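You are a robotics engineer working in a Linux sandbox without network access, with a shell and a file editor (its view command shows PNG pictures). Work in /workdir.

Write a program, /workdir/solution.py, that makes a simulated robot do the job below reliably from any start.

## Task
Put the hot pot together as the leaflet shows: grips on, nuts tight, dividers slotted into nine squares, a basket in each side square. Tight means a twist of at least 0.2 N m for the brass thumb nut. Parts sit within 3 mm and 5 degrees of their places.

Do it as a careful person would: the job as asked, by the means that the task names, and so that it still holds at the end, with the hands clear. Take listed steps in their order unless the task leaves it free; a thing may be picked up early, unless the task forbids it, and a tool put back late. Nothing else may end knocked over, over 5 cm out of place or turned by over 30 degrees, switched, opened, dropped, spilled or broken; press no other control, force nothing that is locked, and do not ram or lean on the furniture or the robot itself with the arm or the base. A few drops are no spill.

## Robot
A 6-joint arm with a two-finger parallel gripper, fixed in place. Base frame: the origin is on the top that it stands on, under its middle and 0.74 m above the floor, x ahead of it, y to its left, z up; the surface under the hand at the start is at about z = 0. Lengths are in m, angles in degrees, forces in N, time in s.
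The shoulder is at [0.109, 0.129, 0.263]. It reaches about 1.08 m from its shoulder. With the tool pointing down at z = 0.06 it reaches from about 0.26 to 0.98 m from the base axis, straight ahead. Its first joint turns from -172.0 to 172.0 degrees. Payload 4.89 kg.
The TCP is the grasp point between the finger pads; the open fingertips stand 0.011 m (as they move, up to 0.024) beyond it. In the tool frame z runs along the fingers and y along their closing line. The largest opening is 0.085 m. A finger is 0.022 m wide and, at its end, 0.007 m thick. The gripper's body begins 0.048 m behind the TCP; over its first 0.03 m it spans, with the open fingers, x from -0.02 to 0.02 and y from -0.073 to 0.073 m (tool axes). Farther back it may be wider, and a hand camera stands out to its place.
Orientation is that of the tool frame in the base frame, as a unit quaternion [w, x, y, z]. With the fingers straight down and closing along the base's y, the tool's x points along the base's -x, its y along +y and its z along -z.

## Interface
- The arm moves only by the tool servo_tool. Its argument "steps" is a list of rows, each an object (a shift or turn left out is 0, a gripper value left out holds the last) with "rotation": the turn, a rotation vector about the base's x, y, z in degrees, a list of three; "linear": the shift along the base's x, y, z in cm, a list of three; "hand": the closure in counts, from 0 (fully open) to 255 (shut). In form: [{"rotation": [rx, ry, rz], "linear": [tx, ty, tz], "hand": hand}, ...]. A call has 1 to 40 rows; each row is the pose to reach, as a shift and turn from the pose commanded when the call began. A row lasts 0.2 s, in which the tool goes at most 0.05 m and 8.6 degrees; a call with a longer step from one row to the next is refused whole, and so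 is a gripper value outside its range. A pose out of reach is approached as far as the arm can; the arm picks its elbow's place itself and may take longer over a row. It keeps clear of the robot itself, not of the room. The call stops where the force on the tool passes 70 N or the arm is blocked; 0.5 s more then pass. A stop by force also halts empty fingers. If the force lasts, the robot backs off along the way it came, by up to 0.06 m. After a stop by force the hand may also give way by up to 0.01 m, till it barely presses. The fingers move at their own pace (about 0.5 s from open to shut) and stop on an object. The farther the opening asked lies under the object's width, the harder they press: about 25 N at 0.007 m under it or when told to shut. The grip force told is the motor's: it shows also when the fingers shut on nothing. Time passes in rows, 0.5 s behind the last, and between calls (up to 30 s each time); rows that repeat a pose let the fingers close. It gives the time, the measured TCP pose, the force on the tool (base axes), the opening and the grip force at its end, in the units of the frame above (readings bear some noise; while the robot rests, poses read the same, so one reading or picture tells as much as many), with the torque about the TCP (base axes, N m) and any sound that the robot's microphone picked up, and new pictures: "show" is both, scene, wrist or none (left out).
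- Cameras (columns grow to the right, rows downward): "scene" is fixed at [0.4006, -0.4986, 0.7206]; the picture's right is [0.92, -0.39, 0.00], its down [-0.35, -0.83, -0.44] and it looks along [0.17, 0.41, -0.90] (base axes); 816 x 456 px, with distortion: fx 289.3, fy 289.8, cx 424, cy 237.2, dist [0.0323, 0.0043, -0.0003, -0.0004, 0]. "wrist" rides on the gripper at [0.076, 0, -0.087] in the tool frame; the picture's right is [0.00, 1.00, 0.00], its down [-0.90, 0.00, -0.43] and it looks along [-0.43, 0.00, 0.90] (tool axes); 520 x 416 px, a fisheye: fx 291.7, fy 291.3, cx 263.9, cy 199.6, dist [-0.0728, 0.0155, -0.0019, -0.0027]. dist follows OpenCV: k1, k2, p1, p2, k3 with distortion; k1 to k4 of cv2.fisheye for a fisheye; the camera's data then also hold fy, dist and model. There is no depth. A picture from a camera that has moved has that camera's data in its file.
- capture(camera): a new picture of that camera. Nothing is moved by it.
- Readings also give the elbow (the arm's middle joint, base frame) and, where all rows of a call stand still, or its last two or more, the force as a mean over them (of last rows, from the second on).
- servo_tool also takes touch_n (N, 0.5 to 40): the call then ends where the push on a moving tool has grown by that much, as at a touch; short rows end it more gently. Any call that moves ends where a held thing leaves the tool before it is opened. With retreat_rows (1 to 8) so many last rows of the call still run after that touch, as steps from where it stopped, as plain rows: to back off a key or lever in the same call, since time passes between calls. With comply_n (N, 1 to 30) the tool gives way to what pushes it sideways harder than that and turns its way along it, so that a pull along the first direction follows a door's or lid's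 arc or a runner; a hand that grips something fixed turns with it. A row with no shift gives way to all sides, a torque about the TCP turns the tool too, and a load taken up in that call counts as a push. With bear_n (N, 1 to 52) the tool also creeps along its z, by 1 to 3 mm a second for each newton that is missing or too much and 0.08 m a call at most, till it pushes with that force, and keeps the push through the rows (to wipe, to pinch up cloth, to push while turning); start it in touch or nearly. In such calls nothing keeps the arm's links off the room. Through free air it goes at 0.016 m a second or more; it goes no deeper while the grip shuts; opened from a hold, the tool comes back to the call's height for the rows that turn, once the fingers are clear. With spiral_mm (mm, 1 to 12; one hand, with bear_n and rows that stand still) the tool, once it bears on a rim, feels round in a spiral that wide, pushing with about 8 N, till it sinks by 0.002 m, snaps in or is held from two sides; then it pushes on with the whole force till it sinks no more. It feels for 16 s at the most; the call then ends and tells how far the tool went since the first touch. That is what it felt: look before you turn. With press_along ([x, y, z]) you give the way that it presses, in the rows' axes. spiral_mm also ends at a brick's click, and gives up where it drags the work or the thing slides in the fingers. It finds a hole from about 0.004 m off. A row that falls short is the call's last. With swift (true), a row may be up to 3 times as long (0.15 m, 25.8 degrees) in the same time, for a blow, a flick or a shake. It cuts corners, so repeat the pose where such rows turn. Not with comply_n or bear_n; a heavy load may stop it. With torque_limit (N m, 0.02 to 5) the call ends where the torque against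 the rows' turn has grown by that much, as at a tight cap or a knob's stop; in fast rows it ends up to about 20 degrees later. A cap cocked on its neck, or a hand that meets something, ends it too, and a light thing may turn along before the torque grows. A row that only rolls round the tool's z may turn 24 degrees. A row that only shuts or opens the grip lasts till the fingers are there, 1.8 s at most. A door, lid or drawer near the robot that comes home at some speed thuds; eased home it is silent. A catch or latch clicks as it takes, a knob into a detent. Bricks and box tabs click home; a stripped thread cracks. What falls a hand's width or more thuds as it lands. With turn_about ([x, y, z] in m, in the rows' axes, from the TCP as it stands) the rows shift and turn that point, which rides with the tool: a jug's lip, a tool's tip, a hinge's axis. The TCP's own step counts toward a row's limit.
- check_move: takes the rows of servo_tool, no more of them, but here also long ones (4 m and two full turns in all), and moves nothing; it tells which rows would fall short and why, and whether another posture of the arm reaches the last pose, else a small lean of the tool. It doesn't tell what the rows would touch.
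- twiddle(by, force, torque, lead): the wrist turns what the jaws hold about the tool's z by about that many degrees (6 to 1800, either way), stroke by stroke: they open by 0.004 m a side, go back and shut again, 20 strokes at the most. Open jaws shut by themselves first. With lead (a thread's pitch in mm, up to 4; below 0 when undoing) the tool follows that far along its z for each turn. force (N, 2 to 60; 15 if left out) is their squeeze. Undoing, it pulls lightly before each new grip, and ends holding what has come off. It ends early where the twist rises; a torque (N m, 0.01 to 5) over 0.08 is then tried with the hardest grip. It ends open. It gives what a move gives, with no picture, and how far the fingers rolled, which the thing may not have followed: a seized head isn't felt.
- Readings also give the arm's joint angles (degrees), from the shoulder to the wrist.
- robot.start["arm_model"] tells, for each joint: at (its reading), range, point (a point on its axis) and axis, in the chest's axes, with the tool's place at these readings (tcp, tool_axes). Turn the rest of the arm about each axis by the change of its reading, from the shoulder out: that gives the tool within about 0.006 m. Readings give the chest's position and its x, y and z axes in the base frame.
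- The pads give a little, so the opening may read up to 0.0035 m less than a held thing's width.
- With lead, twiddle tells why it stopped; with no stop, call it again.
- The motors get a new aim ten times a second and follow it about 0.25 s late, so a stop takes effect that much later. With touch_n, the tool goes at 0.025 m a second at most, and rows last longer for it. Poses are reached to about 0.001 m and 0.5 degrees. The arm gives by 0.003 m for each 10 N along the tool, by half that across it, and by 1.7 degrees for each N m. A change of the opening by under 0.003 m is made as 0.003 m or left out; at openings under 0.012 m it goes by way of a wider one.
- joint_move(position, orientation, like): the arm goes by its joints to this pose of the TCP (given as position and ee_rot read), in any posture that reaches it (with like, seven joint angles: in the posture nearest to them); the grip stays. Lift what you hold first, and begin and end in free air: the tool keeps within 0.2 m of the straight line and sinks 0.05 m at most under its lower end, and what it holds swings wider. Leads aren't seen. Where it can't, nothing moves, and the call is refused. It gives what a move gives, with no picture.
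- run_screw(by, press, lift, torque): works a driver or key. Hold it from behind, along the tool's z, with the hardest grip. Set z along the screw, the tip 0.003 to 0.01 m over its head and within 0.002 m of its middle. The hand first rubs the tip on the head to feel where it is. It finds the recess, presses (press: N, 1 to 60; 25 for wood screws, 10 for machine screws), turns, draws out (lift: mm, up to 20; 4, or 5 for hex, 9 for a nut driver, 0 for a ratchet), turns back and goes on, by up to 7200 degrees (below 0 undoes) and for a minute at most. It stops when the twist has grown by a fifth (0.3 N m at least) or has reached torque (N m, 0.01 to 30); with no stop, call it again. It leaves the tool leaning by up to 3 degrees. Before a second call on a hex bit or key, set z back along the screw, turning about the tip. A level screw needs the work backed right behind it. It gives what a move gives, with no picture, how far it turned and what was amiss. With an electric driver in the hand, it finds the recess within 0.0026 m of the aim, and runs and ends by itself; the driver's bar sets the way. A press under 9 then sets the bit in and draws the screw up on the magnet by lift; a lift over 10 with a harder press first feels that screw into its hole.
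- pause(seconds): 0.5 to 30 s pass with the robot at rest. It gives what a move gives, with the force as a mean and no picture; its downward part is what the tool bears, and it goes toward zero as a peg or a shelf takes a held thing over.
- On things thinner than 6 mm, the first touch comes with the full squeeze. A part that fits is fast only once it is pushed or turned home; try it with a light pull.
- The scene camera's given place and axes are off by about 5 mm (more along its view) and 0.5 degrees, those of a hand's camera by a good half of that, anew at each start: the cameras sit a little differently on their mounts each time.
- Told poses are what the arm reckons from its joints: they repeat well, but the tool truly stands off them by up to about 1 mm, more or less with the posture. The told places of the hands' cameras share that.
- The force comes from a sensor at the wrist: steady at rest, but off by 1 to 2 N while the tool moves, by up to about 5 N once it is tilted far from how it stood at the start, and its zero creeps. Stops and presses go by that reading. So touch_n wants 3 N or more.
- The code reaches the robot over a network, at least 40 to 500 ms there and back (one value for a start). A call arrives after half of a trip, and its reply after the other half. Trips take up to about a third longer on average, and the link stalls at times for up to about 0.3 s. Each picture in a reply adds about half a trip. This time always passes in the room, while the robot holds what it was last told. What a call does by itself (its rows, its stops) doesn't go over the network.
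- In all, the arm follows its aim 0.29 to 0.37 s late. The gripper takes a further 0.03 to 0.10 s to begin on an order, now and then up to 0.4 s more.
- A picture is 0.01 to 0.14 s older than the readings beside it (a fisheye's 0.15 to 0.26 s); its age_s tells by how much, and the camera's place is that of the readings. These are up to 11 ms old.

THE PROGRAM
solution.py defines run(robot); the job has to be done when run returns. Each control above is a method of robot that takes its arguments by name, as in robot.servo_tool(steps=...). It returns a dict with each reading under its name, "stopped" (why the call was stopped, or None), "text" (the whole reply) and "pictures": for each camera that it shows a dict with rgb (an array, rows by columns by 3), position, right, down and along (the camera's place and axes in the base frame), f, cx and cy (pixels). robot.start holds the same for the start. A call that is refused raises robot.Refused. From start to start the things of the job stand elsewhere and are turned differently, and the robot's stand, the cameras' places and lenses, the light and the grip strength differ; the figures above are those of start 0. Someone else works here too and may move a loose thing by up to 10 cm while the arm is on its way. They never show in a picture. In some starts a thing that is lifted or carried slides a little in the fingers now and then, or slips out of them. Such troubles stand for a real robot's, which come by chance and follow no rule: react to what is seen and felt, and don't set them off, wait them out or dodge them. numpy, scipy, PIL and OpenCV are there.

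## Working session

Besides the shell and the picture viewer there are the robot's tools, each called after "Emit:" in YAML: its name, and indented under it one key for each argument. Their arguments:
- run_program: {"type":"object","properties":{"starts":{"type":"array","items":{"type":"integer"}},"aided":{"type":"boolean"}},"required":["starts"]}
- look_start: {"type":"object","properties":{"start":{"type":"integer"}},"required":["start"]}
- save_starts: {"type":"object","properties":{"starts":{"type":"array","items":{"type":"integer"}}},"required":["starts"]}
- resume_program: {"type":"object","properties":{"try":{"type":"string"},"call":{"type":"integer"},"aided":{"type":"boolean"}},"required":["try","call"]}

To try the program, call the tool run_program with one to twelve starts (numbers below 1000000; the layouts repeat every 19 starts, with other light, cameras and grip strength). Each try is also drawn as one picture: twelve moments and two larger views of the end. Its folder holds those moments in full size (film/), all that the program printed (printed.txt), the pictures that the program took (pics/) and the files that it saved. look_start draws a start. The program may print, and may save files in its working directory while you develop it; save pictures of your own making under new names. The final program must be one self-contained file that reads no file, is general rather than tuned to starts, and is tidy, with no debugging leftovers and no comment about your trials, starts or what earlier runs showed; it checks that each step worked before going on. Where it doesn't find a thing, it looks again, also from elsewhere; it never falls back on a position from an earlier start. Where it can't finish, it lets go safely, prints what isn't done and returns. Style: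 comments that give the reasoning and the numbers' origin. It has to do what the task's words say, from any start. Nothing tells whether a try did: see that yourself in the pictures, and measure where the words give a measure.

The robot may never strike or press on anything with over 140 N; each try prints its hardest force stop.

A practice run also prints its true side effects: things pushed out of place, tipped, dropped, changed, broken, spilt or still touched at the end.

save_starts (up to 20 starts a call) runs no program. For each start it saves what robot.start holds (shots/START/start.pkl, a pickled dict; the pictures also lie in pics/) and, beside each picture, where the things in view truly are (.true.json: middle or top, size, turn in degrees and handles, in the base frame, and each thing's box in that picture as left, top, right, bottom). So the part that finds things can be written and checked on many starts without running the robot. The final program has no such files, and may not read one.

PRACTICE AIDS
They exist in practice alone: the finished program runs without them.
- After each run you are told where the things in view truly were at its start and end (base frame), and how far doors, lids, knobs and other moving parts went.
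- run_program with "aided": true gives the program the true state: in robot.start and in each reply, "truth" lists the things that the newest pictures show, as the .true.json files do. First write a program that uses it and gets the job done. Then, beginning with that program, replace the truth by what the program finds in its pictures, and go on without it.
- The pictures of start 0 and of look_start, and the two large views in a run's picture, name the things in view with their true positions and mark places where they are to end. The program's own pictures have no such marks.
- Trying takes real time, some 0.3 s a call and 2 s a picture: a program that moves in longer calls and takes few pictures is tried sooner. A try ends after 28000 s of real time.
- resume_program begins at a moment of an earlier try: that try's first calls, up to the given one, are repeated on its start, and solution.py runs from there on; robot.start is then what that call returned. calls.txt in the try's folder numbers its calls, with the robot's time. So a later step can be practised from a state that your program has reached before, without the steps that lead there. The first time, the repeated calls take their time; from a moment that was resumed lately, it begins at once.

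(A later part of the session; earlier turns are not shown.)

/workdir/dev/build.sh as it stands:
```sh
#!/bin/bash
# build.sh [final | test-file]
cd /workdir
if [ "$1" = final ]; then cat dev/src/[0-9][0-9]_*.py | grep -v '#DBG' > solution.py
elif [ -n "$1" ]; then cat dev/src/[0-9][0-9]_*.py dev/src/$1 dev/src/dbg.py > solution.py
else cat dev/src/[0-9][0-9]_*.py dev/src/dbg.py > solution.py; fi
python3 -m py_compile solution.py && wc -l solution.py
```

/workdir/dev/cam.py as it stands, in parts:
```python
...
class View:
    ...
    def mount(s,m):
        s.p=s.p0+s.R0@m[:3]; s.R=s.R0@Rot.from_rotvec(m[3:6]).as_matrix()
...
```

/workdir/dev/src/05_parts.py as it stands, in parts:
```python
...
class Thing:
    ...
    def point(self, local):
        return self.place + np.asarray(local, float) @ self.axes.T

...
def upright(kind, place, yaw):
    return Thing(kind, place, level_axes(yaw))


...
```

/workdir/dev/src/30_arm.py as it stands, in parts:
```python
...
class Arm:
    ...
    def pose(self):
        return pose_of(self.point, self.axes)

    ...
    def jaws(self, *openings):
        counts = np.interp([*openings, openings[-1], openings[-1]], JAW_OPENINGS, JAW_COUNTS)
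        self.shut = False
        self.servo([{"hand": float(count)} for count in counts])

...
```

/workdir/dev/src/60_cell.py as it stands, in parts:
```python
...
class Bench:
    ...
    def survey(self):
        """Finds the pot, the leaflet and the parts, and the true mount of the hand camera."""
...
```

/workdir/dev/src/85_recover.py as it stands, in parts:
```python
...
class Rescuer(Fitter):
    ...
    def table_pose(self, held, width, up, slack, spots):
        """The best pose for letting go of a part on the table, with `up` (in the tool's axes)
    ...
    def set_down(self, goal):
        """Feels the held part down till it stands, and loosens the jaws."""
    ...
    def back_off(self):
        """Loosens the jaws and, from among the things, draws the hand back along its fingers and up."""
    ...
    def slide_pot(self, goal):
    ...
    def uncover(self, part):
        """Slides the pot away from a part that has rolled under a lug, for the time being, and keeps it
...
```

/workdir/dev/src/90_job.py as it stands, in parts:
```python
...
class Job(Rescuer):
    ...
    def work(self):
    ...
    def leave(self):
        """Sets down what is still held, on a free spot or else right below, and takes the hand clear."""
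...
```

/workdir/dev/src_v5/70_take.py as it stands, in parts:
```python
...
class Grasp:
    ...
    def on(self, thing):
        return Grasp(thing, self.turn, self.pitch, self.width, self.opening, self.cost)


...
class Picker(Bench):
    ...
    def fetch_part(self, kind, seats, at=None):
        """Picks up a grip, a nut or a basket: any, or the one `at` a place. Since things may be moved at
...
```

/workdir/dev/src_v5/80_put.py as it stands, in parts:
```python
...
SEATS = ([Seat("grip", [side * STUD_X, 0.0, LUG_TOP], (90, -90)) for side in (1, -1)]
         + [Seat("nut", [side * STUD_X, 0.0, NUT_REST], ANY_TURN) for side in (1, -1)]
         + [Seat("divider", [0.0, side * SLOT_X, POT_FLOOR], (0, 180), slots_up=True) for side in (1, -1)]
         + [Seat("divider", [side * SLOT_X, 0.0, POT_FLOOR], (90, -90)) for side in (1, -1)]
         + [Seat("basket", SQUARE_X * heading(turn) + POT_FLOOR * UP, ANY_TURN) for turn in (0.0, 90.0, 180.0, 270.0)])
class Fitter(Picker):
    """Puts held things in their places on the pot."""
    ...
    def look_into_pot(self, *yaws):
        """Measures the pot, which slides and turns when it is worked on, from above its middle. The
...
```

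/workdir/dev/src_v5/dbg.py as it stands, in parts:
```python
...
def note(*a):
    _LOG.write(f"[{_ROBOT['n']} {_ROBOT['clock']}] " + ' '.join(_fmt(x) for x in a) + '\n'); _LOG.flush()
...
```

```bash
cd /workdir/dev && cat src/70_take.py | sed -n 1,200p; cat m12.py; cat log.sh
```

```text
# ---------------------------------------------------------------------------------- taking things

# Where each kind is pinched: the height on it, and how far the fingertips go past that point. On
# flat things this leaves them 3 to 4 mm over the table.
PINCH = {"grip": (0.010, 0.0055), "nut": (0.011, 0.0055), "basket": (0.094, 0.013), "divider": (0.046, 0.012)}
HOVER = 0.07                                   # from here the open jaws frame a thing in the picture

# The pads leave a thing free along its x. It may also slide downward in them, and pivot a little.
IN_JAWS = spread(0.005, 0.001, 0.00002, 0.2, 0.02, 0.7)
SLIDING = spread(0.0002, 0.0002, 0.005, 0.3, 1.0, 0.7)


class Grasp:
    def __init__(self, thing, turn, pitch, width, opening, cost):
        height, past = PINCH[thing.kind]
        if height < 0.02:
            height += 0.009 * abs(math.sin(math.radians(pitch)))     # a leaning pad's corner dips
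        yaw = thing.yaw + turn
        pinch = make_pose(thing.point([0, 0, height]), yaw, pitch)
        self.pose = shifted(pinch, (past - finger_reach(width)) * tool_axes(pinch)[:, 2])
        self.turn, self.pitch, self.width, self.opening, self.cost = turn, pitch, width, opening, cost
        self.thing = thing
        self.posed = upright(thing.kind, thing.place, yaw) if thing.kind in ROUND_KINDS else thing

    def on(self, thing):
        return Grasp(thing, self.turn, self.pitch, self.width, self.opening, self.cost)


def grasps(thing):
    """Ways to take a thing. Leaning gains reach and gets round neighbours; it costs more towards
    the camera's side, where the camera comes low and sees the thing at a slant."""
    leans = {0: 0.0, -15: 1.0, -30: 2.0, 15: 2.0, -45: 3.5, 30: 4.0}
    if thing.kind == "divider":
        leans = {-20: 0.0, -30: 1.0, -40: 3.0}     # so that the camera sees its near end
        jaws = [(0, 0.002, 0.016, 0.0)]
    elif thing.kind == "grip":
        jaws = [(0, 2 * GRIP_HALF[1], 0.046, 0.0), (90, 2 * GRIP_HALF[0], 0.085, 3.0)]
    else:
        width = 2 * (NUT_RADIUS if thing.kind == "nut" else KNOB_RADIUS)
        jaws = [(turn, width, 0.042, 0.0) for turn in range(0, 180, 15)]
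    return [Grasp(thing, turn + flip, pitch, width, opening, cost + leans[pitch])
            for turn, width, opening, cost in jaws for flip in (0, 180) for pitch in leans]


def in_tool(thing, pose):
    axes = tool_axes(pose)
    return Thing(thing.kind, (thing.place - pose[:3]) @ axes, axes.T @ thing.axes)


def tool_pose(held, seat):
    """The tool pose that brings a held thing onto its seat."""
    axes = seat.axes @ held.axes.T
    return pose_of(seat.place - axes @ held.place, axes)


class Picker(Bench):
    """Takes things from the table and keeps track of how they lie in the jaws."""

    def turning(self, poses):
        """How far the wrist has to turn to each pose, in half turns."""
        now = to_polar(self.arm.pose)[3]
        return np.array([abs(to_polar(pose)[3] - now) for pose in poses]) / 180.0

    def seat_costs(self, held, opening, seats):
        """For each of these seats, how awkward it is to bring a thing held like this there."""
        poses = np.array([tool_pose(held, seat) for seat in seats])
        balls = hand_balls(opening)
        body = balls[balls[:, 2] < -0.03]
        gaps = np.min([clearance(poses, body, self.blocks()), clearance(poses, balls, self.blocks(but=[self.pot])),
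                       clearance(raised(poses, 0.09), balls, self.blocks())], axis=0)
        return np.where(gaps > 0.001, 100.0 * np.maximum(0.0, 0.02 - gaps) + self.turning(poses), np.inf)

    def best_grasp(self, things, seats, blocks_for):
        """The easiest grasp on any of these things with which it can also be put in place."""
        options = []
        for thing in things:
            blocks = blocks_for(thing)
            for opening, group in itertools.groupby(grasps(thing), lambda grasp: grasp.opening):
                group = list(group)
                poses = np.array([grasp.pose for grasp in group])
                gaps = np.min([clearance(raised(poses, lift), hand_balls(opening), blocks)
                               for lift in (0.0, HOVER / 2, HOVER, 0.13)], axis=0)
                costs = 250.0 * np.maximum(0.0, 0.015 - gaps) + self.turning(poses)
                options += [(grasp.cost + cost, grasp) for grasp, cost, gap in zip(group, costs, gaps) if gap > 0.002]
        for _, grasp in sorted(options, key=lambda option: option[0]):
            held = in_tool(grasp.posed, grasp.pose)
            if (np.isfinite(self.seat_costs(held, grasp.width + 0.012, seats)).any()
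                    and self.way(self.arm.pose, raised(grasp.pose, HOVER), hand_balls(grasp.opening)) is not None):
                return grasp
        return None

    def close_on(self, grasp):
        """Comes down from the hover pose, shuts the jaws and checks what they hold by its width.
        Fingers that stand on something would ram it as they shut; free, the force drifts by 2 N."""
        free = self.arm.force
        met = self.arm.feel(grasp.pose, 8.0, pace=0.005)
        if not met:
            self.arm.settle_on(grasp.pose)
        if met or np.linalg.norm(self.arm.force - free) > 4.0:
            self.arm.straight(raised(self.arm.pose, HOVER))
            raise Astray(f"the hand met something on its way down to the {grasp.thing.kind}", grasp.thing.place)
        if not self.arm.shut_on(grasp.width, over=0.003):
            width = self.arm.opening
            self.arm.jaws(grasp.opening)
            self.arm.straight(raised(grasp.pose, HOVER))
            raise Astray(f"the jaws shut to {width * 1000:.1f} mm, which is no {grasp.thing.kind}", grasp.thing.place)
        note('grasp', grasp.thing, grasp.turn, grasp.pitch)  #DBG
        self.width = self.arm.opening
        # The pads bring the thing into their middle and into line with them.
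        held = in_tool(grasp.posed, self.arm.pose)
        planned = in_tool(grasp.posed, grasp.pose)
        self.held = Thing(held.kind, held.place * [1, 0, 1], planned.axes)

    def lift_away(self):
        """Lifts a part from the table. Some stand near its edge or at the end of the arm's reach,
        where one that fell could not be got back; so it goes up at a slant towards the pot, where
        its neighbours leave room for that."""
        start = self.arm.pose
        towards, most = bearing(self.pot.place - start[:3]), np.clip(apart(start, self.pot.place) - 0.25, 0.0, 0.2)
        for share, turn in itertools.product((1.0, 0.6, 0.3), (0, 20, -20, 40, -40)):
            top = shifted(start, 0.11 * UP + share * most * heading(towards + turn))
            rows = in_rows(np.vstack([start, np.linspace(raised(start, 0.015), top, 10)]))
            if is_free(rows, start, self.balls(), self.blocks(), 0.02):
                note('lift away', share * most, turn)  #DBG
                self.arm.follow(rows)
                return
        self.arm.straight(raised(start, 0.11))

    def fetch_part(self, kind, seats, at=None):
        """Picks up a grip, a nut or a basket: any, or the one `at` a place. Since things may be moved at
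        any time, it is looked at from above with its neighbours, and once more between the open jaws."""
        def of_kind():
            return [part for part in self.parts if part.kind == kind and (at is None or apart(part.place, at) < 0.02)]

        def choose(parts):
            return self.best_grasp(parts, seats, lambda part: self.blocks(but=[part]))

        looked, doubts = None, 0
        for _ in range(10):
            if not self.search(of_kind):
                raise Astray(f"no {kind} stands on the table", self.pot.place)
            grasp = choose([part for part in of_kind() if looked is not None and apart(part.place, looked) < 0.03])
            grasp = grasp or choose(of_kind())
            spot = (grasp.thing if grasp else of_kind()[0]).place
            if looked is None or apart(spot, looked) > 0.03:
                try:
                    view = self.look_at(spot, 0.33, grasp.pose[3] + TURNS if grasp else None)
                except NoWay:      # such as something of the same colour beyond the table
                    break
                self.update_parts([view], spot, 0.2)
                looked = spot
                continue
            if not grasp:
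                break
            self.arm.jaws(grasp.opening)
            self.travel([raised(grasp.pose, HOVER)])
            seen, share, _ = fit([self.arm.look()], grasp.posed, ON_TABLE, (14, 6, 3))
            note('hover', seen, share, (seen.place - grasp.thing.place) * 1e3)  #DBG
            if share < 0.4:
                looked, doubts = None, doubts + 1
                if doubts > 2:
                    break
                continue
            grasp.thing.place = seen.place * [1, 1, 0]
            if kind not in ROUND_KINDS:
                grasp.thing.axes = level_axes(seen.yaw)
            if apart(seen.place, spot) < 0.006:
                self.parts.remove(grasp.thing)
                self.close_on(grasp.on(grasp.thing))
                self.held = self.seen_in_jaws(self.arm.look(), IN_JAWS)[0]
                self.lift_away()
                return
        self.parts = [part for part in self.parts if apart(part.place, spot) > 0.015]
        raise Astray(f"the {kind} does not stand so that it can be taken as usual", spot)

    def find_dividers(self):
        """The dividers in the rack, each with the dip at its slots. The look is repeated from
        another side till it is squarely on the rack and has all their ends in sight."""
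        for attempt in range(4):
            if not self.search(lambda: self.rack):
                raise Trouble("the rack is nowhere to be seen")
            aim = self.rack
            yaws = sorted(aim.yaw + np.arange(0.0, 360.0, 90.0), key=lambda yaw: abs(wrap(yaw - self.arm.pose[3])))
            self.arm.jaws(0.085)
            view = self.look_at(aim.place + RACK_TOP * UP, 0.28, np.roll(yaws, -min(attempt, 1)), high=15.0)
            self.update_parts([view], aim.place, 0.2)
            lines, self.racked = spot_dividers([view], self.rack.place), []
            for _, place, yaw in lines:
                divider = upright("divider", place + (RACK_TOP - DIVIDER_HEIGHT) * UP, yaw)
                shift, plain = divider_shift(view, divider)
                note('divider', divider.moved(np.array([shift, 0, 0, 0, 0, 0])), plain)  #DBG
                if plain > 0.3:
                    self.racked.append(divider.moved(np.array([shift, 0, 0, 0, 0, 0])))
            if self.racked:
                self.rack = rack_under(self.racked, self.rack.place)
                square = apart(self.rack.place, aim.place) < 0.04 and abs(wrap(self.rack.yaw - aim.yaw, 90.0)) < 20
                if attempt == 3 or (square and len(self.racked) == len(lines)):
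                    return {divider: slot_dip(view, divider) for divider in self.racked}
        raise Astray("no divider stands in the rack", self.rack.place)

exec(open('/workdir/dev/m11.py').read().rsplit('if __name__',1)[0])
half=int(sys.argv[1]); last=None; tot=collections.Counter()
for start,kind,si,place,axes,v in pickle.load(open(f'/workdir/dev/m11_{half}.pkl','rb')):
    if v!='NONE': continue
    if start!=last: j=lay_job(start); allparts=list(j.parts); last=start; home=j.pot.place.copy()
    j.pot.place=home.copy(); j.home=None; setup(j,allparts,kind,si); q=Thing(kind,place,axes); j.stray=q
    def slide(goal): j.pot.place=goal
    j.slide_pot=slide
    ok=j.uncover(q); w=rate(j,q) if ok else 'no room'; tot[w]+=1
    print(start%19,w,round(apart(j.pot.place,home)*1e3),'gap %d'%(j.gap_to_pot(q,j.pot.place)*1e3),end=' | ',flush=True)
print(tot)
#!/bin/bash
# log.sh start [grep pattern]
d=$(ls -d /workdir/runs/*_start$1 | tail -1)
grep -v 'spot \|rack rack' $d/log.txt | grep -E "${2:-.}" | cut -c1-${3:-200}
```

```bash
cd /workdir/dev && cat src/80_put.py src/05_parts.py
```

```text
# ---------------------------------------------------------------------------------- fitting

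NUT_REST = 0.0775                              # the nut slides this low on the stud before it bites

# The height of a thing's foot from which it is felt down, with room for a slide in the jaws.
LEAD_IN = {"grip": STUD_TOP + 0.012, "nut": STUD_TOP + 0.012, "divider": RIM_TOP + 0.016, "basket": RIM_TOP + 0.016}
# So close to its seat's height a thing can't be standing on an edge any more, and may have slid
# by as much. A grip may slide by more than that, so the camera has to follow it.
NEARLY_DOWN = {"grip": 0.003, "nut": 0.005, "divider": 0.018, "basket": 0.022}


class Seat:
    """A part's place in the pot's own axes, and the turns in which it fits there."""

    def __init__(self, kind, place, turns, slots_up=False):
        self.kind, self.place, self.turns, self.slots_up = kind, np.array(place), turns, slots_up

    def on(self, pot):
        return [upright(self.kind, pot.point(self.place), pot.yaw + turn) for turn in self.turns]


ANY_TURN = range(0, 360, 15)
SEATS = ([Seat("grip", [side * STUD_X, 0.0, LUG_TOP], (90, -90)) for side in (1, -1)]
         + [Seat("nut", [side * STUD_X, 0.0, NUT_REST], ANY_TURN) for side in (1, -1)]
         + [Seat("divider", [0.0, side * SLOT_X, POT_FLOOR], (0, 180), slots_up=True) for side in (1, -1)]
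         + [Seat("divider", [side * SLOT_X, 0.0, POT_FLOOR], (90, -90)) for side in (1, -1)]
         + [Seat("basket", SQUARE_X * heading(turn) + POT_FLOOR * UP, ANY_TURN) for turn in (0.0, 90.0, 180.0, 270.0)])


class Fitter(Picker):
    """Puts held things in their places on the pot."""
    spirals_left = 9               # feeling round may drag the pot by 5 mm, and it has to stay within 5 cm

    def open_seats(self):
        """The empty seats of the leaflet's first step that is not done."""
        empty = [seat for seat in SEATS if seat not in self.filled]
        return [seat for seat in empty if (seat.kind, seat.slots_up) == (empty[0].kind, empty[0].slots_up)]

    def fit_pot(self, views, pot, leeway, reaches=(8, 4, 2)):
        """The pot by these pictures, and how well it fits. The edges of the baskets' knobs, of a stray
        part and of what is held (then there is just one picture) would pass for the pot's own."""
        bodies = [basket.point(BODIES["basket"]) for basket in self.fitted("basket")]
        bodies += [part.skin for part in (self.stray, self.held and self.load(self.held)) if part]
        pot, share, _ = fit([view.without(bodies) for view in views], pot, leeway, reaches)
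        note('pot', pot, share, (pot.place - self.pot.place) * 1e3)  #DBG
        return upright(pot.kind, pot.place * [1, 1, 0], pot.yaw), share

    def look_into_pot(self, *yaws):
        """Measures the pot, which slides and turns when it is worked on, from above its middle. The
        camera's errors drop out between opposite yaws, and also with the one yaw that the hand will
        have at work. A fit that moves the pot far is repeated on new pictures."""
        away = 0.31 if self.held and self.held.kind == "basket" else 0.26
        for _ in range(4):
            views = [self.look_at(self.pot.point([0, 0, 0.06]), away, yaw + TURNS, (15, 0, 30)) for yaw in yaws]
            pot, share = self.fit_pot(views, self.pot, ON_TABLE)
            if share > 0.4 and apart(pot.place, self.pot.place) < 0.015:
                self.pot = pot
                return
            for _, place, turn in spot_pots(views, self.pot.place, 0.15)[:1]:
                guess = upright(self.pot.kind, place, self.pot.yaw + wrap(turn - self.pot.yaw, 180.0))
                pot, share = self.fit_pot(views, guess, ON_TABLE, (14, 6, 3))
                if share > 0.4:
                    self.pot = pot
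        raise Trouble("the pot is not where it was")

    def pot_stands(self, view, kind):
        """Checks the pot in a picture from just over a seat. From over its inside that also tells
        its place as the hand sees it; over a lug too little of it shows for that."""
        pot, share = self.fit_pot([view], self.pot, UNTURNED)
        inside = kind in ("divider", "basket")
        stands = share > 0.4 and apart(pot.place, self.pot.place) < (0.003 if inside else 0.008)
        if stands and inside:
            self.pot = pot
        return stands

    def press_down(self, height, force=6.0):
        """Feels straight down to a little under a height, and tells whether it met anything. A
        brush with a chamfer on the way doesn't end it."""
        for _ in range(3):
            before = self.arm.point[2]
            if not self.arm.feel(make_pose([*self.arm.point[:2], height - 0.007], *self.arm.pose[3:]), force):
                return False
            note('lowered', (self.arm.point[2] - height) * 1e3, self.arm.reading['ft_force'])  #DBG
            if self.arm.point[2] < height + 0.002 or before - self.arm.point[2] < 0.003:
                break
        return True

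    def lower(self, seat, feel_round):
        """Feels the held thing down to its seat, and may feel round for that if it stands on an edge.
        A divider that then sinks with an end over 4 mm aside has gone down beside its guide."""
        def height():
            return tool_pose(self.held, seat)[2]

        for on_edge in (False, True) if feel_round and self.spirals_left else (False,):
            if on_edge:
                self.spirals_left -= 1
                self.arm.servo([{}] * 5, bear_n=10.0, spiral_mm=2.5, press_along=[0, 0, -1])
                note('spiral', (self.arm.pose - tool_pose(self.held, seat))[:3] * 1e3, self.arm.offset_to(tool_pose(self.held, seat))[3:])  #DBG
                self.arm.straight(raised(self.arm.pose, 0.001))
            if not self.press_down(height()):
                return False
            if seat.kind == "grip" and self.arm.point[2] > height() + NEARLY_DOWN[seat.kind]:
                self.see_slide(self.arm.look())
            if self.arm.point[2] < height() + NEARLY_DOWN[seat.kind]:
                aside = np.abs((self.load(self.held).skin - seat.skin) @ seat.axes[:, 1]).max()
                note('aside', aside * 1e3)  #DBG
                return seat.kind != "divider" or aside < 0.004
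        return False

    def centre(self, seat):
        """Nothing guides a basket to the middle of its square, and the half degree by which the hand's
        lean ends off is 1 mm at its foot. So it is eased off the floor and shifted till the foot is
        there; small moves overshoot by about half."""
        height = self.arm.point[2] + 0.0012
        for _ in range(6):
            miss = (self.pot.point(seat.place) - self.load(self.held).place)[:2]
            note('foot', miss * 1e3, (self.arm.point[2] - height) * 1e3)  #DBG
            if np.linalg.norm(miss) < 0.0005:
                break
            self.arm.straight(make_pose([*(self.arm.point[:2] + miss / 1.5), height], *self.arm.pose[3:]))

    def put(self, seat, retaken):
        """Brings the held thing onto its seat, and still holds it. For what goes into the pot, a
        new look comes before feeling round, since that may shift it in the jaws. A divider that
        sticks lower than the guides' mouths, 44 mm over its seat, has pivoted in the jaws or
        stands off along itself; only taking it anew helps that."""
        lift = LEAD_IN[seat.kind] - seat.place[2]
        for again in range(3):
            costs = self.seat_costs(self.held, self.width + 0.012, seat.on(self.pot))
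            choice = costs.argmin()
            if costs[choice] == np.inf:
                raise Trouble(f"the hand cannot get to the {seat.kind}'s place")

            def lead_in():
                return raised(tool_pose(self.held, seat.on(self.pot)[choice]), lift)

            if again or retaken:
                self.look_into_pot(lead_in()[3])
            self.travel([lead_in()])
            view = self.arm.look()
            if not self.pot_stands(view, seat.kind) and not again:
                continue
            if seat.kind == "grip":
                self.see_slide(view)
            self.arm.settle_on(lead_in())
            if self.lower(seat.on(self.pot)[choice], feel_round=again or seat.kind in ("grip", "nut")):
                return
            sunk = lead_in()[2] - self.arm.point[2]
            self.arm.straight(raised(self.arm.pose, sunk))
            if seat.kind == "divider" and lift - sunk < 0.04:
                break
        raise Trouble(f"the {seat.kind} does not go into its place")

    def feel_top(self, point):
        """Presses lightly on a point with a fingertip, and tells how far above it something is met
        (-0.007 if nothing is)."""
        self.arm.jaws(0.0)
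        taps = [make_pose(point - 0.003 * heading(yaw + 90.0) + finger_reach(0.0) * UP, yaw)
                for yaw in self.arm.pose[3] + TURNS]
        tap = taps[self.travel([raised(tap, 0.035) for tap in taps])]
        proud = self.arm.point[2] - tap[2] if self.press_down(tap[2]) else -0.007
        self.arm.straight(raised(tap, HOVER))
        return proud

    def sits(self, seat, look, slack=0.0):
        """Checks a part on its seat, by touch or in the picture that `look()` takes. That tells its
        place to about 0.7 mm, so it has to show well within the 3 mm that are allowed."""
        wanted = seat.on(self.pot)[0]
        if seat.kind == "divider":
            return abs(self.feel_top(wanted.point([0, 0, DIVIDER_HEIGHT]))) < 0.0025
        if seat.kind == "nut":
            return True            # taking it anew to turn it will tell
        view = look()
        if seat.kind == "basket":  # measured against the pot in the same picture, by its knob alone
            self.pot_stands(view, seat.kind)
            wanted = upright("knob", self.pot.point(seat.place), 0.0)
        seen, share, _ = fit([view], wanted, ON_TABLE, (10, 5, 2))
        note('sits', seat.kind, share, (seen.place - wanted.place) * 1e3)  #DBG
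        return share > 0.35 and apart(seen.place, wanted.place) < (0.0022 if seat.kind == "grip" else 0.0018) + slack

    def turn_nut(self, seat, proud, undo):
        """Turns down a nut that stands `proud` of its place, and tells whether the twist rose. It
        runs 5.5 mm on a 1 mm thread, after up to a turn to catch it. The stop at 0.25 N m is a
        quarter more than is asked and about all that a weak grip holds; fingers that slip on the
        tight nut still work it a little tighter."""
        lower = NUT_REST + NUT_HEIGHT - NUT_TOP - proud
        grasps = [Grasp(nut.moved(np.array([0, 0, -lower, 0, 0, 0])), 0, 0, 2 * NUT_RADIUS, 0.036, 0.0)
                  for nut in seat.on(self.pot)]
        grasps.sort(key=lambda grasp: self.turning([grasp.pose])[0])
        self.arm.jaws(grasps[0].opening)
        grasp = grasps[self.travel([raised(grasp.pose, HOVER) for grasp in grasps])]
        self.close_on(grasp)
        self.held = None
        if undo:
            self.arm.call("twiddle", by=-400, force=25, torque=0.5, lead=-1.0)
            note('undo', self.arm.pose[2:4] * [1e3, 1], [l for l in self.arm.reading['text'].split('\n')[12:]])  #DBG
        lowest = grasp.pose[2] - proud
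        for torque in [0.25] * 8 + [0.22] * 3:
            lead = 1.0 if self.arm.point[2] > lowest + 0.0015 else 0.01    # no lower than the nut goes
            tight = "torque" in self.arm.call("twiddle", by=720, force=15, torque=torque, lead=lead)
            note('twiddle', self.arm.pose[2:4] * [1e3, 1], [l for l in self.arm.reading['text'].split('\n')[12:]], [(t['centre'], t['yaw']) for t in self.arm.reading.get('truth', []) if 'nut' in t['name'] and t['centre'][2] > 0.05])  #DBG
            if tight:
                self.arm.call("twiddle", by=90, force=15, torque=0.32, lead=0.01)
                note('twiddle', [l for l in self.arm.reading['text'].split('\n')[12:]])  #DBG
                break
            if self.arm.point[2] < lowest - 0.001:
                self.arm.straight(raised(self.arm.pose, lowest - self.arm.point[2]))
        self.arm.straight(raised(self.arm.pose, HOVER))
        return tight

    def tighten(self, seat):
        """A nut is done when the twist has risen and its top is felt where a nut on the grip has
        it. One that binds higher up has caught askew, and is undone by a turn first."""
        top = self.pot.point([*seat.place[:2], NUT_TOP])
        proud, tight = NUT_REST + NUT_HEIGHT - NUT_TOP, False
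        for _ in range(3):
            tight = self.turn_nut(seat, max(proud, 0.0), undo=tight and proud > 0)
            proud = self.feel_top(top)
            if tight and abs(proud) < 0.0025:
                return
        raise Astray("the nut does not come tight on its grip", top)


# ---------------------------------------------------------------------------------- the parts
# Sizes as measured in the hand camera's pictures. A thing's origin is the middle of its foot and
# its x runs along its length; the pot's x runs through both lugs.

RIM_RADIUS, RIM_TOP, RIM_WIDTH, POT_FLOOR = 0.1158, 0.0717, 0.0064, 0.004
LUG_END, LUG_HALF_WIDTH, LUG_TOP = 0.160, 0.033, 0.058
STUD_X, STUD_TOP = 0.146, 0.084
GRIP_HALF, GRIP_HEIGHT, HOLE_PITCH = (0.040, 0.014), 0.014, 0.025
NUT_RADIUS, NUT_COLLAR, NUT_HEIGHT = 0.0125, 0.004, 0.014
NUT_TOP = LUG_TOP + GRIP_HEIGHT + NUT_HEIGHT   # once it is tight
DIVIDER_HALF, DIVIDER_HEIGHT, SLOT_X = 0.103, 0.058, 0.036
RACK_TOP, RACK_POSTS = 0.068, 0.028            # the tops of its dividers and of its posts
RACK_SLOTS = (-0.06, -0.02, 0.02, 0.06)
BASKET_RADIUS, BASKET_RIM = 0.027, 0.0514
KNOB_RADIUS, KNOB_FOOT, KNOB_TOP = 0.0076, 0.079, 0.111
SQUARE_X = 0.0737                              # midway between a divider and the pot's wall
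LEAFLET_HALF, LEAFLET_TOP, LEAFLET_DEPTH = 0.21, 0.265, 0.195
LOOSE_KINDS, ROUND_KINDS = ("grip", "nut", "basket"), ("nut", "basket")


class Thing:
    def __init__(self, kind, place, axes):
        self.kind, self.place, self.axes = kind, np.array(place, float), axes

    @property
    def yaw(self):
        return bearing(self.axes[:, 1]) - 90.0

    @property
    def tilt(self):
        return math.degrees(math.acos(np.clip(self.axes[2, 2], -1.0, 1.0)))

    @property
    def middle(self):
        return self.point([0.0, 0.0, MIDDLES[self.kind]])

    @property
    def skin(self):
        return self.point(SKINS[self.kind])

    def point(self, local):
        return self.place + np.asarray(local, float) @ self.axes.T

    def moved(self, change):
        """A copy shifted and turned (radians) along its own axes."""
        return Thing(self.kind, self.point(change[:3]),
                     self.axes @ Rotation.from_rotvec(change[3:6]).as_matrix())

    def nudged(self, change):
        """A copy shifted along its own axes and turned (radians) about its middle."""
        moved = self.moved(change)
        return centred(self.kind, self.middle + moved.place - self.place, moved.axes)

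    def flipped(self):
        return self.nudged(np.array([0.0, 0.0, 0.0, math.pi, 0.0, 0.0]))


def upright(kind, place, yaw):
    return Thing(kind, place, level_axes(yaw))


def box(half_x, half_y, low, high):
    return np.array(list(itertools.product((-half_x, half_x), (-half_y, half_y), (low, high))))


def sheet(half_x, half_y, height):
    """Points about a centimetre apart on the two long sides of a box."""
    along, up = np.linspace(-half_x, half_x, round(200 * half_x) + 1), np.linspace(0, height, round(100 * height) + 1)
    return np.array(list(itertools.product(along, {-half_y, half_y}, up)))


def rings(*levels):
    """Points round a turned body, given as (radius, height) pairs."""
    return np.vstack([radius * heading(np.arange(0.0, 360.0, 15.0)) + height * UP for radius, height in levels])


# The coloured body of each small part, as points of its convex hull.
BODIES = {"grip": box(*GRIP_HALF, 0.0, GRIP_HEIGHT),
          "nut": rings((0.007, 0.0), (NUT_RADIUS, NUT_COLLAR), (NUT_RADIUS, NUT_HEIGHT)),
          "basket": rings((0.005, KNOB_FOOT), (KNOB_RADIUS, KNOB_FOOT + 0.003),
                          (KNOB_RADIUS, KNOB_TOP - 0.006), (0.005, KNOB_TOP))}
CUP = rings((BASKET_RADIUS, 0.0), (BASKET_RADIUS, BASKET_RIM))

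# Points all over each part, and the height of the middle about which it is turned over.
SKINS = {"grip": sheet(*GRIP_HALF, GRIP_HEIGHT), "nut": BODIES["nut"],
         "basket": np.vstack([BODIES["basket"], CUP, rings((BASKET_RADIUS, BASKET_RIM / 2))]),
         "divider": sheet(DIVIDER_HALF, 0.0, DIVIDER_HEIGHT)}
MIDDLES = {"grip": GRIP_HEIGHT / 2, "nut": (NUT_COLLAR + NUT_HEIGHT) / 2, "basket": (KNOB_FOOT + KNOB_TOP) / 2,
           "divider": DIVIDER_HEIGHT / 2}


def centred(kind, middle, axes):
    return Thing(kind, middle - MIDDLES[kind] * axes[:, 2], axes)
```

```bash
cd /workdir/dev && cat > src/t18.py <<'EOF'


def run(robot):
    j = Job(robot); j.survey()
    Fitter.tighten = lambda s, seat: None
    rest = SEATS[2:4]; del SEATS[2:]
    j.work()
    SEATS.extend(rest)
    home = j.pot.place.copy()
    rng = np.random.default_rng(int(abs(j.arm.mount[0]) * 1e9))
    for side in rng.permutation([1, -1]):
        spot = j.pot.point([side * 0.131, rng.uniform(-0.012, 0.012), 0])
        try:
            if j.uncover(upright('nut', spot, 0.0)): break
        except Trouble as t:
            note('TEST trouble', t); print('test trouble', t); j.back_off(); return
    else:
        print('no room'); return
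    note('TEST slid', (j.pot.place - home) * 1e3)
    j.arm.jaws(0.085); j.look_into_pot(j.arm.pose[3])
    note('TEST seen', (j.pot.place - home) * 1e3, j.pot.yaw)
    j.fetch_part('nut', SEATS[2].on(j.pot))
    goal = j.table_pose(j.held, j.width, j.held.axes[:, 2], 15.0, [spot])
    if goal is None:
        print('no pose'); j.leave(); return
    j.set_down(goal); j.back_off()
    j.slide_pot(j.home); j.home = None
    j.stray = None; j.lost = spot + [0.03, 0.03, 0]
    note('TEST INJECTED', spot)
    try: j.work()
    except Trouble as t: print('Stopped', t); j.leave()
    note('TEST end', (j.pot.place - home) * 1e3)
EOF
./build.sh t18.py
```

```text
2929 solution.py
```

Emit:
run_program:
  starts: [1,5,9,12]

```text
start 1: the program ran to its end; ended at 865 s after 350 calls; force stops 0; side effects: none; picture: runs/080_start1/film.png
truly, at the start (base frame, m): 
truly, at the end (base frame, m): 
Setback: the jaws shut to 0.0 mm, which is no grip

start 5: the program ran to its end; ended at 417 s after 170 calls; force stops 0; side effects: none; picture: runs/080_start5/film.png
truly, at the start (base frame, m): hot pot middle [0.541, -0.202, 0.042], turned 27.0 degrees; divider middle [0.344, 0.094, 0.039], turned 50.0 degrees; divider middle [0.374, 0.068, 0.039], turned 50.0 degrees; divider middle [0.404, 0.042, 0.039], turned 50.0 degrees; divider middle [0.435, 0.016, 0.039], turned 50.0 degrees; dipping basket middle [0.643, -0.389, 0.055], turned 133.0 degrees; dipping basket middle [0.871, -0.219, 0.055], turned -169.0 degrees; dipping basket middle [0.549, -0.556, 0.055], turned 23.0 degrees; dipping basket middle [0.671, -0.493, 0.055], turned -6.0 degrees; wooden grip middle [0.893, -0.333, 0.007], turned -90.0 degrees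; wooden grip middle [0.773, -0.312, 0.007], turned 123.0 degrees; brass thumb nut middle [0.791, -0.522, 0.007], turned -145.0 degrees; brass thumb nut middle [0.692, -0.338, 0.007], turned 13.0 degrees
truly, at the end (base frame, m): hot pot middle [0.525, -0.136, 0.042], turned 28.0 degrees; divider middle [0.344, 0.094, 0.039], turned 50.0 degrees; divider middle [0.374, 0.068, 0.039], turned 50.0 degrees; divider middle [0.404, 0.042, 0.039], turned 50.0 degrees; divider middle [0.435, 0.016, 0.039], turned 50.0 degrees; dipping basket middle [0.643, -0.389, 0.055], turned 133.0 degrees; dipping basket middle [0.549, -0.556, 0.055], turned 23.0 degrees; dipping basket middle [0.671, -0.493, 0.055], turned -6.0 degrees; wooden grip middle [0.397, -0.204, 0.065], turned 28.0 degrees; brass thumb nut middle [0.495, -0.406, 0.007], turned -151.0 degrees; brass thumb nut middle [0.692, -0.338, 0.007], turned 13.0 degrees
Setback: the jaws shut to 0.0 mm, which is no grip
no pose

start 9: the program ran to its end; ended at 841 s after 312 calls; force stops 0; side effects: none; picture: runs/080_start9/film.png
truly, at the start (base frame, m): hot pot middle [0.532, -0.15, 0.042], turned -40.0 degrees; divider middle [0.316, 0.155, 0.039], turned 43.0 degrees; divider middle [0.344, 0.126, 0.039], turned 43.0 degrees; divider middle [0.371, 0.097, 0.039], turned 43.0 degrees; divider middle [0.399, 0.068, 0.039], turned 43.0 degrees; dipping basket middle [0.74, -0.397, 0.055], turned -170.0 degrees; dipping basket middle [0.671, -0.476, 0.055], turned -138.0 degrees; dipping basket middle [0.974, -0.349, 0.055], turned 170.0 degrees; dipping basket middle [0.816, -0.457, 0.055], turned 142.0 degrees; wooden grip middle [0.408, -0.305, 0.007], turned -92.0 degrees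; wooden grip middle [0.651, -0.333, 0.007], turned 131.0 degrees; brass thumb nut middle [0.752, -0.231, 0.007], turned 129.0 degrees; brass thumb nut middle [0.938, -0.476, 0.007], turned -110.0 degrees
truly, at the end (base frame, m): hot pot middle [0.529, -0.149, 0.042], turned -40.0 degrees; divider middle [0.316, 0.155, 0.039], turned 43.0 degrees; divider middle [0.344, 0.126, 0.039], turned 43.0 degrees; divider middle [0.371, 0.097, 0.039], turned 43.0 degrees; divider middle [0.399, 0.068, 0.039], turned 43.0 degrees; dipping basket middle [0.74, -0.397, 0.055], turned -170.0 degrees; dipping basket middle [0.671, -0.476, 0.055], turned -138.0 degrees; dipping basket middle [0.974, -0.349, 0.055], turned 170.0 degrees; dipping basket middle [0.816, -0.457, 0.055], turned 142.0 degrees; wooden grip middle [0.418, -0.056, 0.065], turned -40.0 degrees; wooden grip middle [0.64, -0.243, 0.065], turned 140.0 degrees; brass thumb nut middle [0.416, -0.056, 0.085], turned -159.0 degrees; brass thumb nut middle [0.641, -0.243, 0.085], turned -104.0 degrees; leaflet middle [0.744, 0.002, 0.133], turned -46.0 degrees; divider rack middle [0.357, 0.112, 0.014], turned -47.0 degrees

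start 12: the program ran to its end; ended at 387 s after 166 calls; force stops 0; side effects: none; picture: runs/080_start12/film.png
truly, at the start (base frame, m): 
truly, at the end (base frame, m): 
Setback: the jaws shut to 0.0 mm, which is no grip
no pose
```

```bash
cd /workdir/dev && for s in 1 5 9 12; do echo "--- $s"; ./log.sh $s 'TEST|slid|located|TROUBLE|pinch|dragged|set down|==|STUCK|SOUND' 170; done
```

```text
--- 1
[25 59.6] == grip False None
[55 131.0] == grip False None
[75 181.7] TROUBLE the jaws shut to 0.0 mm, which is no grip 
[75 181.7] == grip True None
[78 187.5] == grip False [ 0.5059 -0.8931  0.    ]
[96 232.1] located grip[503.3,-957.6,-0.1 yaw -194.82 tilt 0.0,-0.0] 0.0002406
[105 263.1] dragged [-41.9  154.42   0.     0.  ] to [ 0.4614 -0.8032  0.0069] 165.2 (-0.6 -3.3 9)
[109 270.5] == grip False [ 0.5033 -0.9576  0.0069]
[121 304.2] located grip[456.6,-803.7,-0.2 yaw -195.59 tilt 0.0,-0.0] 0.0001771
[121 304.2] == grip False None
[150 367.8] == inspect False None
[164 407.7] slid pot [33.69 61.63  0.  ] [33.16 60.16  0.4 ] (-3.5 -4.7 0.5)
[167 413.9] TEST slid [33.01 59.97  0.  ]
[170 418.9] TEST seen [34.89 59.44  0.  ] 78.54
[190 463.4] set down [ 0.31 -0.68  0.03 59.9   0.07 -0.36] -0.2959
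[203 498.3] slid pot [-34.63 -59.93   0.  ] [-33.73 -59.19   0.3 ] (1.3 2.7 0)
[206 504.9] TEST INJECTED [ 0.3082 -0.6787  0.    ]
[206 504.9] == nut False [ 0.3382 -0.6487  0.    ]
[254 641.8] located nut[307.9,-678.8,-0.3 yaw -225.00 tilt 0.0,0.0] 4.836e-05
[262 668.9] slid pot [33.21 61.57  0.  ] [32.56 61.4  -0.6 ] (-2.8 -4.5 0.1)
[265 675.1] == nut False [ 0.3079 -0.6788  0.0087]
[277 707.5] located nut[307.6,-678.9,-0.1 yaw -225.00 tilt 0.2,0.5] 0.5503
[277 707.5] == nut False None
[305 764.9] == nut False None
[333 820.2] == inspect False None
[341 844.3] slid pot [-34.53 -61.29   0.  ] [-33.75 -59.88   0.2 ] (3.5 3 0.1)
[344 850.5] == inspect False None
[350 864.6] TEST end [-1.25  3.15  0.  ]
--- 5
[25 61.0] == grip False None
[44 107.2] TROUBLE the jaws shut to 0.0 mm, which is no grip 
[44 107.2] == grip True None
[47 113.2] == grip False [ 0.7738 -0.3117 -0.    ]
[68 174.4] located grip[824.6,-293.6,-0.2 yaw 33.31 tilt -0.0,-0.0] 0.0001796
[68 174.4] == grip False None
[97 246.1] == grip False None
[126 311.3] == inspect False None
[140 352.7] slid pot [-17.43  67.92   0.  ] [-17.19  66.81  -0.2 ] (1.1 -3 0.4)
[143 358.8] TEST slid [-17.56  66.6    0.  ]
[146 364.1] TEST seen [-15.87  67.05   0.  ] 27.78
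[165 406.9] set down [   0.5    -0.41    0.03 -139.61   -0.11   -0.04] 0.002107
--- 9
[34 93.1] == grip False None
[63 163.4] == grip False None
[92 227.8] == inspect False None
[106 270.2] slid pot [-69.13  10.94   0.  ] [-68.39  11.87   0.1 ] (4.2 1 0.1)
[109 276.4] TEST slid [-68.37  12.07   0.  ]
[112 281.9] TEST seen [-69.43  12.1    0.  ] -219.9
[131 324.1] set down [  0.63  -0.23   0.03 -39.99  -0.    -0.  ] 0.203
[144 361.8] slid pot [ 69.24 -12.29   0.  ] [ 68.11 -12.19   0.2 ] (-5.6 3.2 1.2)
[147 368.5] TEST INJECTED [ 0.6336 -0.2335  0.    ]
[147 368.5] == nut False [ 0.6636 -0.2035  0.    ]
[212 570.0] located nut[634.9,-234.2,-0.3 yaw -225.00 tilt 0.0,-0.0] 0.0008669
[220 601.4] slid pot [-68.97  11.53   0.  ] [-67.98  11.46   0.7 ] (4.5 0.8 2.9)
[223 608.5] == nut False [ 0.6349 -0.2342  0.0087]
[235 642.2] located nut[634.2,-233.7,-0.8 yaw -270.00 tilt 0.0,0.0] 0.0001426
[235 642.2] == nut False None
[263 705.8] == nut False None
[271 731.9] slid pot [ 69.51 -11.15   0.  ] [ 68.43 -11.25  -0.2 ] (-5.2 2 -0.2)
[274 738.5] == nut False None
[306 825.4] == inspect False None
[312 840.9] TEST end [-2.84  1.04  0.  ]
--- 12
[25 58.8] == grip False None
[44 104.1] TROUBLE the jaws shut to 0.0 mm, which is no grip 
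[44 104.1] == grip True None
[47 109.8] == grip False [ 0.3356 -0.7905 -0.    ]
[68 168.9] located grip[316.6,-706.4,-0.5 yaw -220.42 tilt -0.0,0.0] 6.826e-05
[68 168.9] == grip False None
[97 233.7] == grip False None
[122 285.6] == inspect False None
[136 324.4] slid pot [ 38.16 -58.66   0.  ] [ 37.87 -57.92   0.  ] (-2.8 4 0.7)
[139 330.6] TEST slid [ 37.92 -57.91   0.  ]
[142 335.9] TEST seen [ 39.69 -58.29   0.  ] 15.42
[161 378.4] set down [ 0.61 -0.1   0.03 99.98 -0.16 -0.01] 0.2976
```

View /workdir/runs/080_start9/film.png

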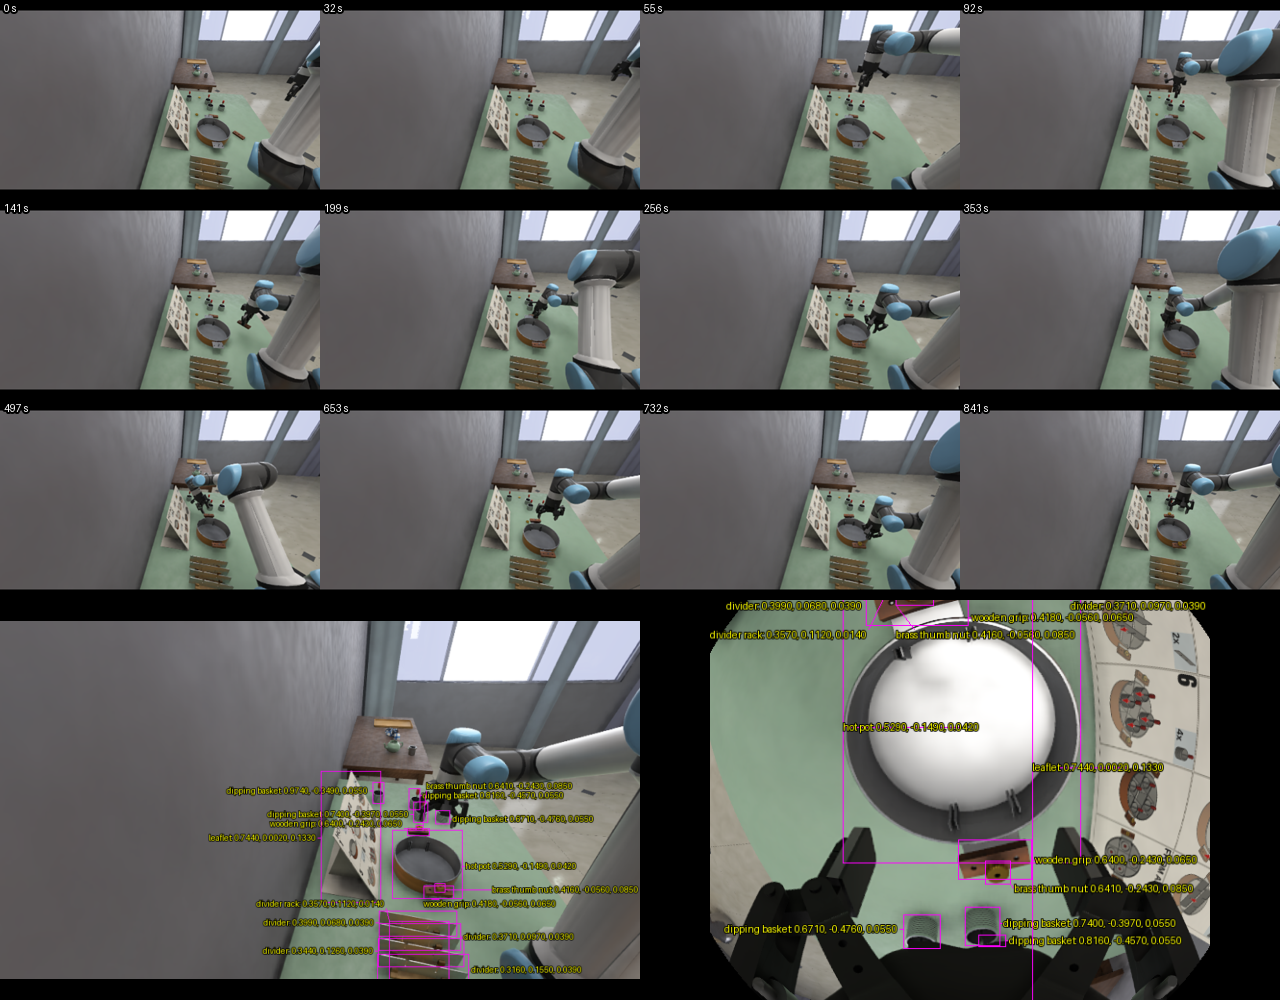

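```bash
cd /workdir && dev/build.sh final && awk 'length>120' solution.py | wc -l && grep -nE 'note\(|DBG|open\(|pickle|truth|start [0-9]' solution.py; python3 -m pyflakes solution.py 2>&1 | head; cp solution.py dev/final_v6.py && rm -rf dev/src_v6 && cp -r dev/src dev/src_v6 && md5sum solution.py && sed -n 1,100p solution.py
```

```text
2788 solution.py
0
python3.13: No module named pyflakes
ad41fdd0b0c620873711d493a5e0ab07  solution.py
"""Puts the nine-square hot pot together in the leaflet's order.

Lengths are in metres, angles in degrees, all in the base frame unless said otherwise.
A tool pose is [x, y, z, yaw, pitch, roll]: the hand camera looks towards the heading `yaw` and
the jaws close across it; `pitch` leans the fingers from straight down towards that heading, and
`roll` leans them to its right.
"""
import collections
import contextlib
import copy
import functools
import itertools
import math
import operator

import cv2
import numpy as np
from scipy import ndimage
from scipy.optimize import least_squares, minimize
from scipy.spatial.transform import Rotation

UP = np.array([0.0, 0.0, 1.0])


class Trouble(Exception):
    """A step did not go as it should; the message says what was seen or felt."""


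class NoWay(Trouble):
    """A move was not begun, since the arm would not get there freely."""


class Stuck(NoWay):
    """A move ended short of its goal."""


class Astray(Trouble):
    """A part is not where or how it should be, but somewhere near `spot`."""

    def __init__(self, message, spot):
        super().__init__(message)
        self.spot = spot


class Dropped(Astray):
    """What the hand held has left it."""


def unit(v):
    return v / np.linalg.norm(v, axis=-1, keepdims=True)


def wrap(angle, period=360.0):
    return (angle + period / 2) % period - period / 2


def apart(a, b):
    return math.hypot(a[0] - b[0], a[1] - b[1])


def heading(yaw):
    a = np.radians(yaw)
    return np.stack([np.cos(a), np.sin(a), np.zeros_like(a)], -1)


def bearing(v):
    return np.degrees(np.arctan2(v[..., 1], v[..., 0]))


def level_axes(yaw):
    return np.stack(np.broadcast_arrays(heading(yaw), heading(yaw + 90.0), UP), -1)


def tool_axes(pose):
    """The tool's x, y and z as columns, for one pose or for many."""
    ahead, left = heading(pose[..., 3]), heading(pose[..., 3] + 90.0)
    pitch, roll = np.radians(pose[..., 4:5]), np.radians(pose[..., 5:6])
    down = ahead * np.sin(pitch) - UP * np.cos(pitch)
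    return np.stack([-ahead * np.cos(pitch) - UP * np.sin(pitch), left * np.cos(roll) + down * np.sin(roll),
                     down * np.cos(roll) - left * np.sin(roll)], -1)


def make_pose(point, yaw, pitch=0.0, roll=0.0):
    return np.array([*point, yaw, pitch, roll], float)


def pose_of(point, axes):
    x, y, z = axes.T
    return make_pose(point, bearing(-x), *np.degrees([math.asin(-x[2]), math.atan2(-y[2], -z[2])]))


def shifted(pose, by):
    """A pose shifted by one vector, or by each of many."""
    return pose + np.concatenate([by, np.zeros_like(by)], -1)


def raised(pose, by):
    return shifted(pose, by * UP)
```

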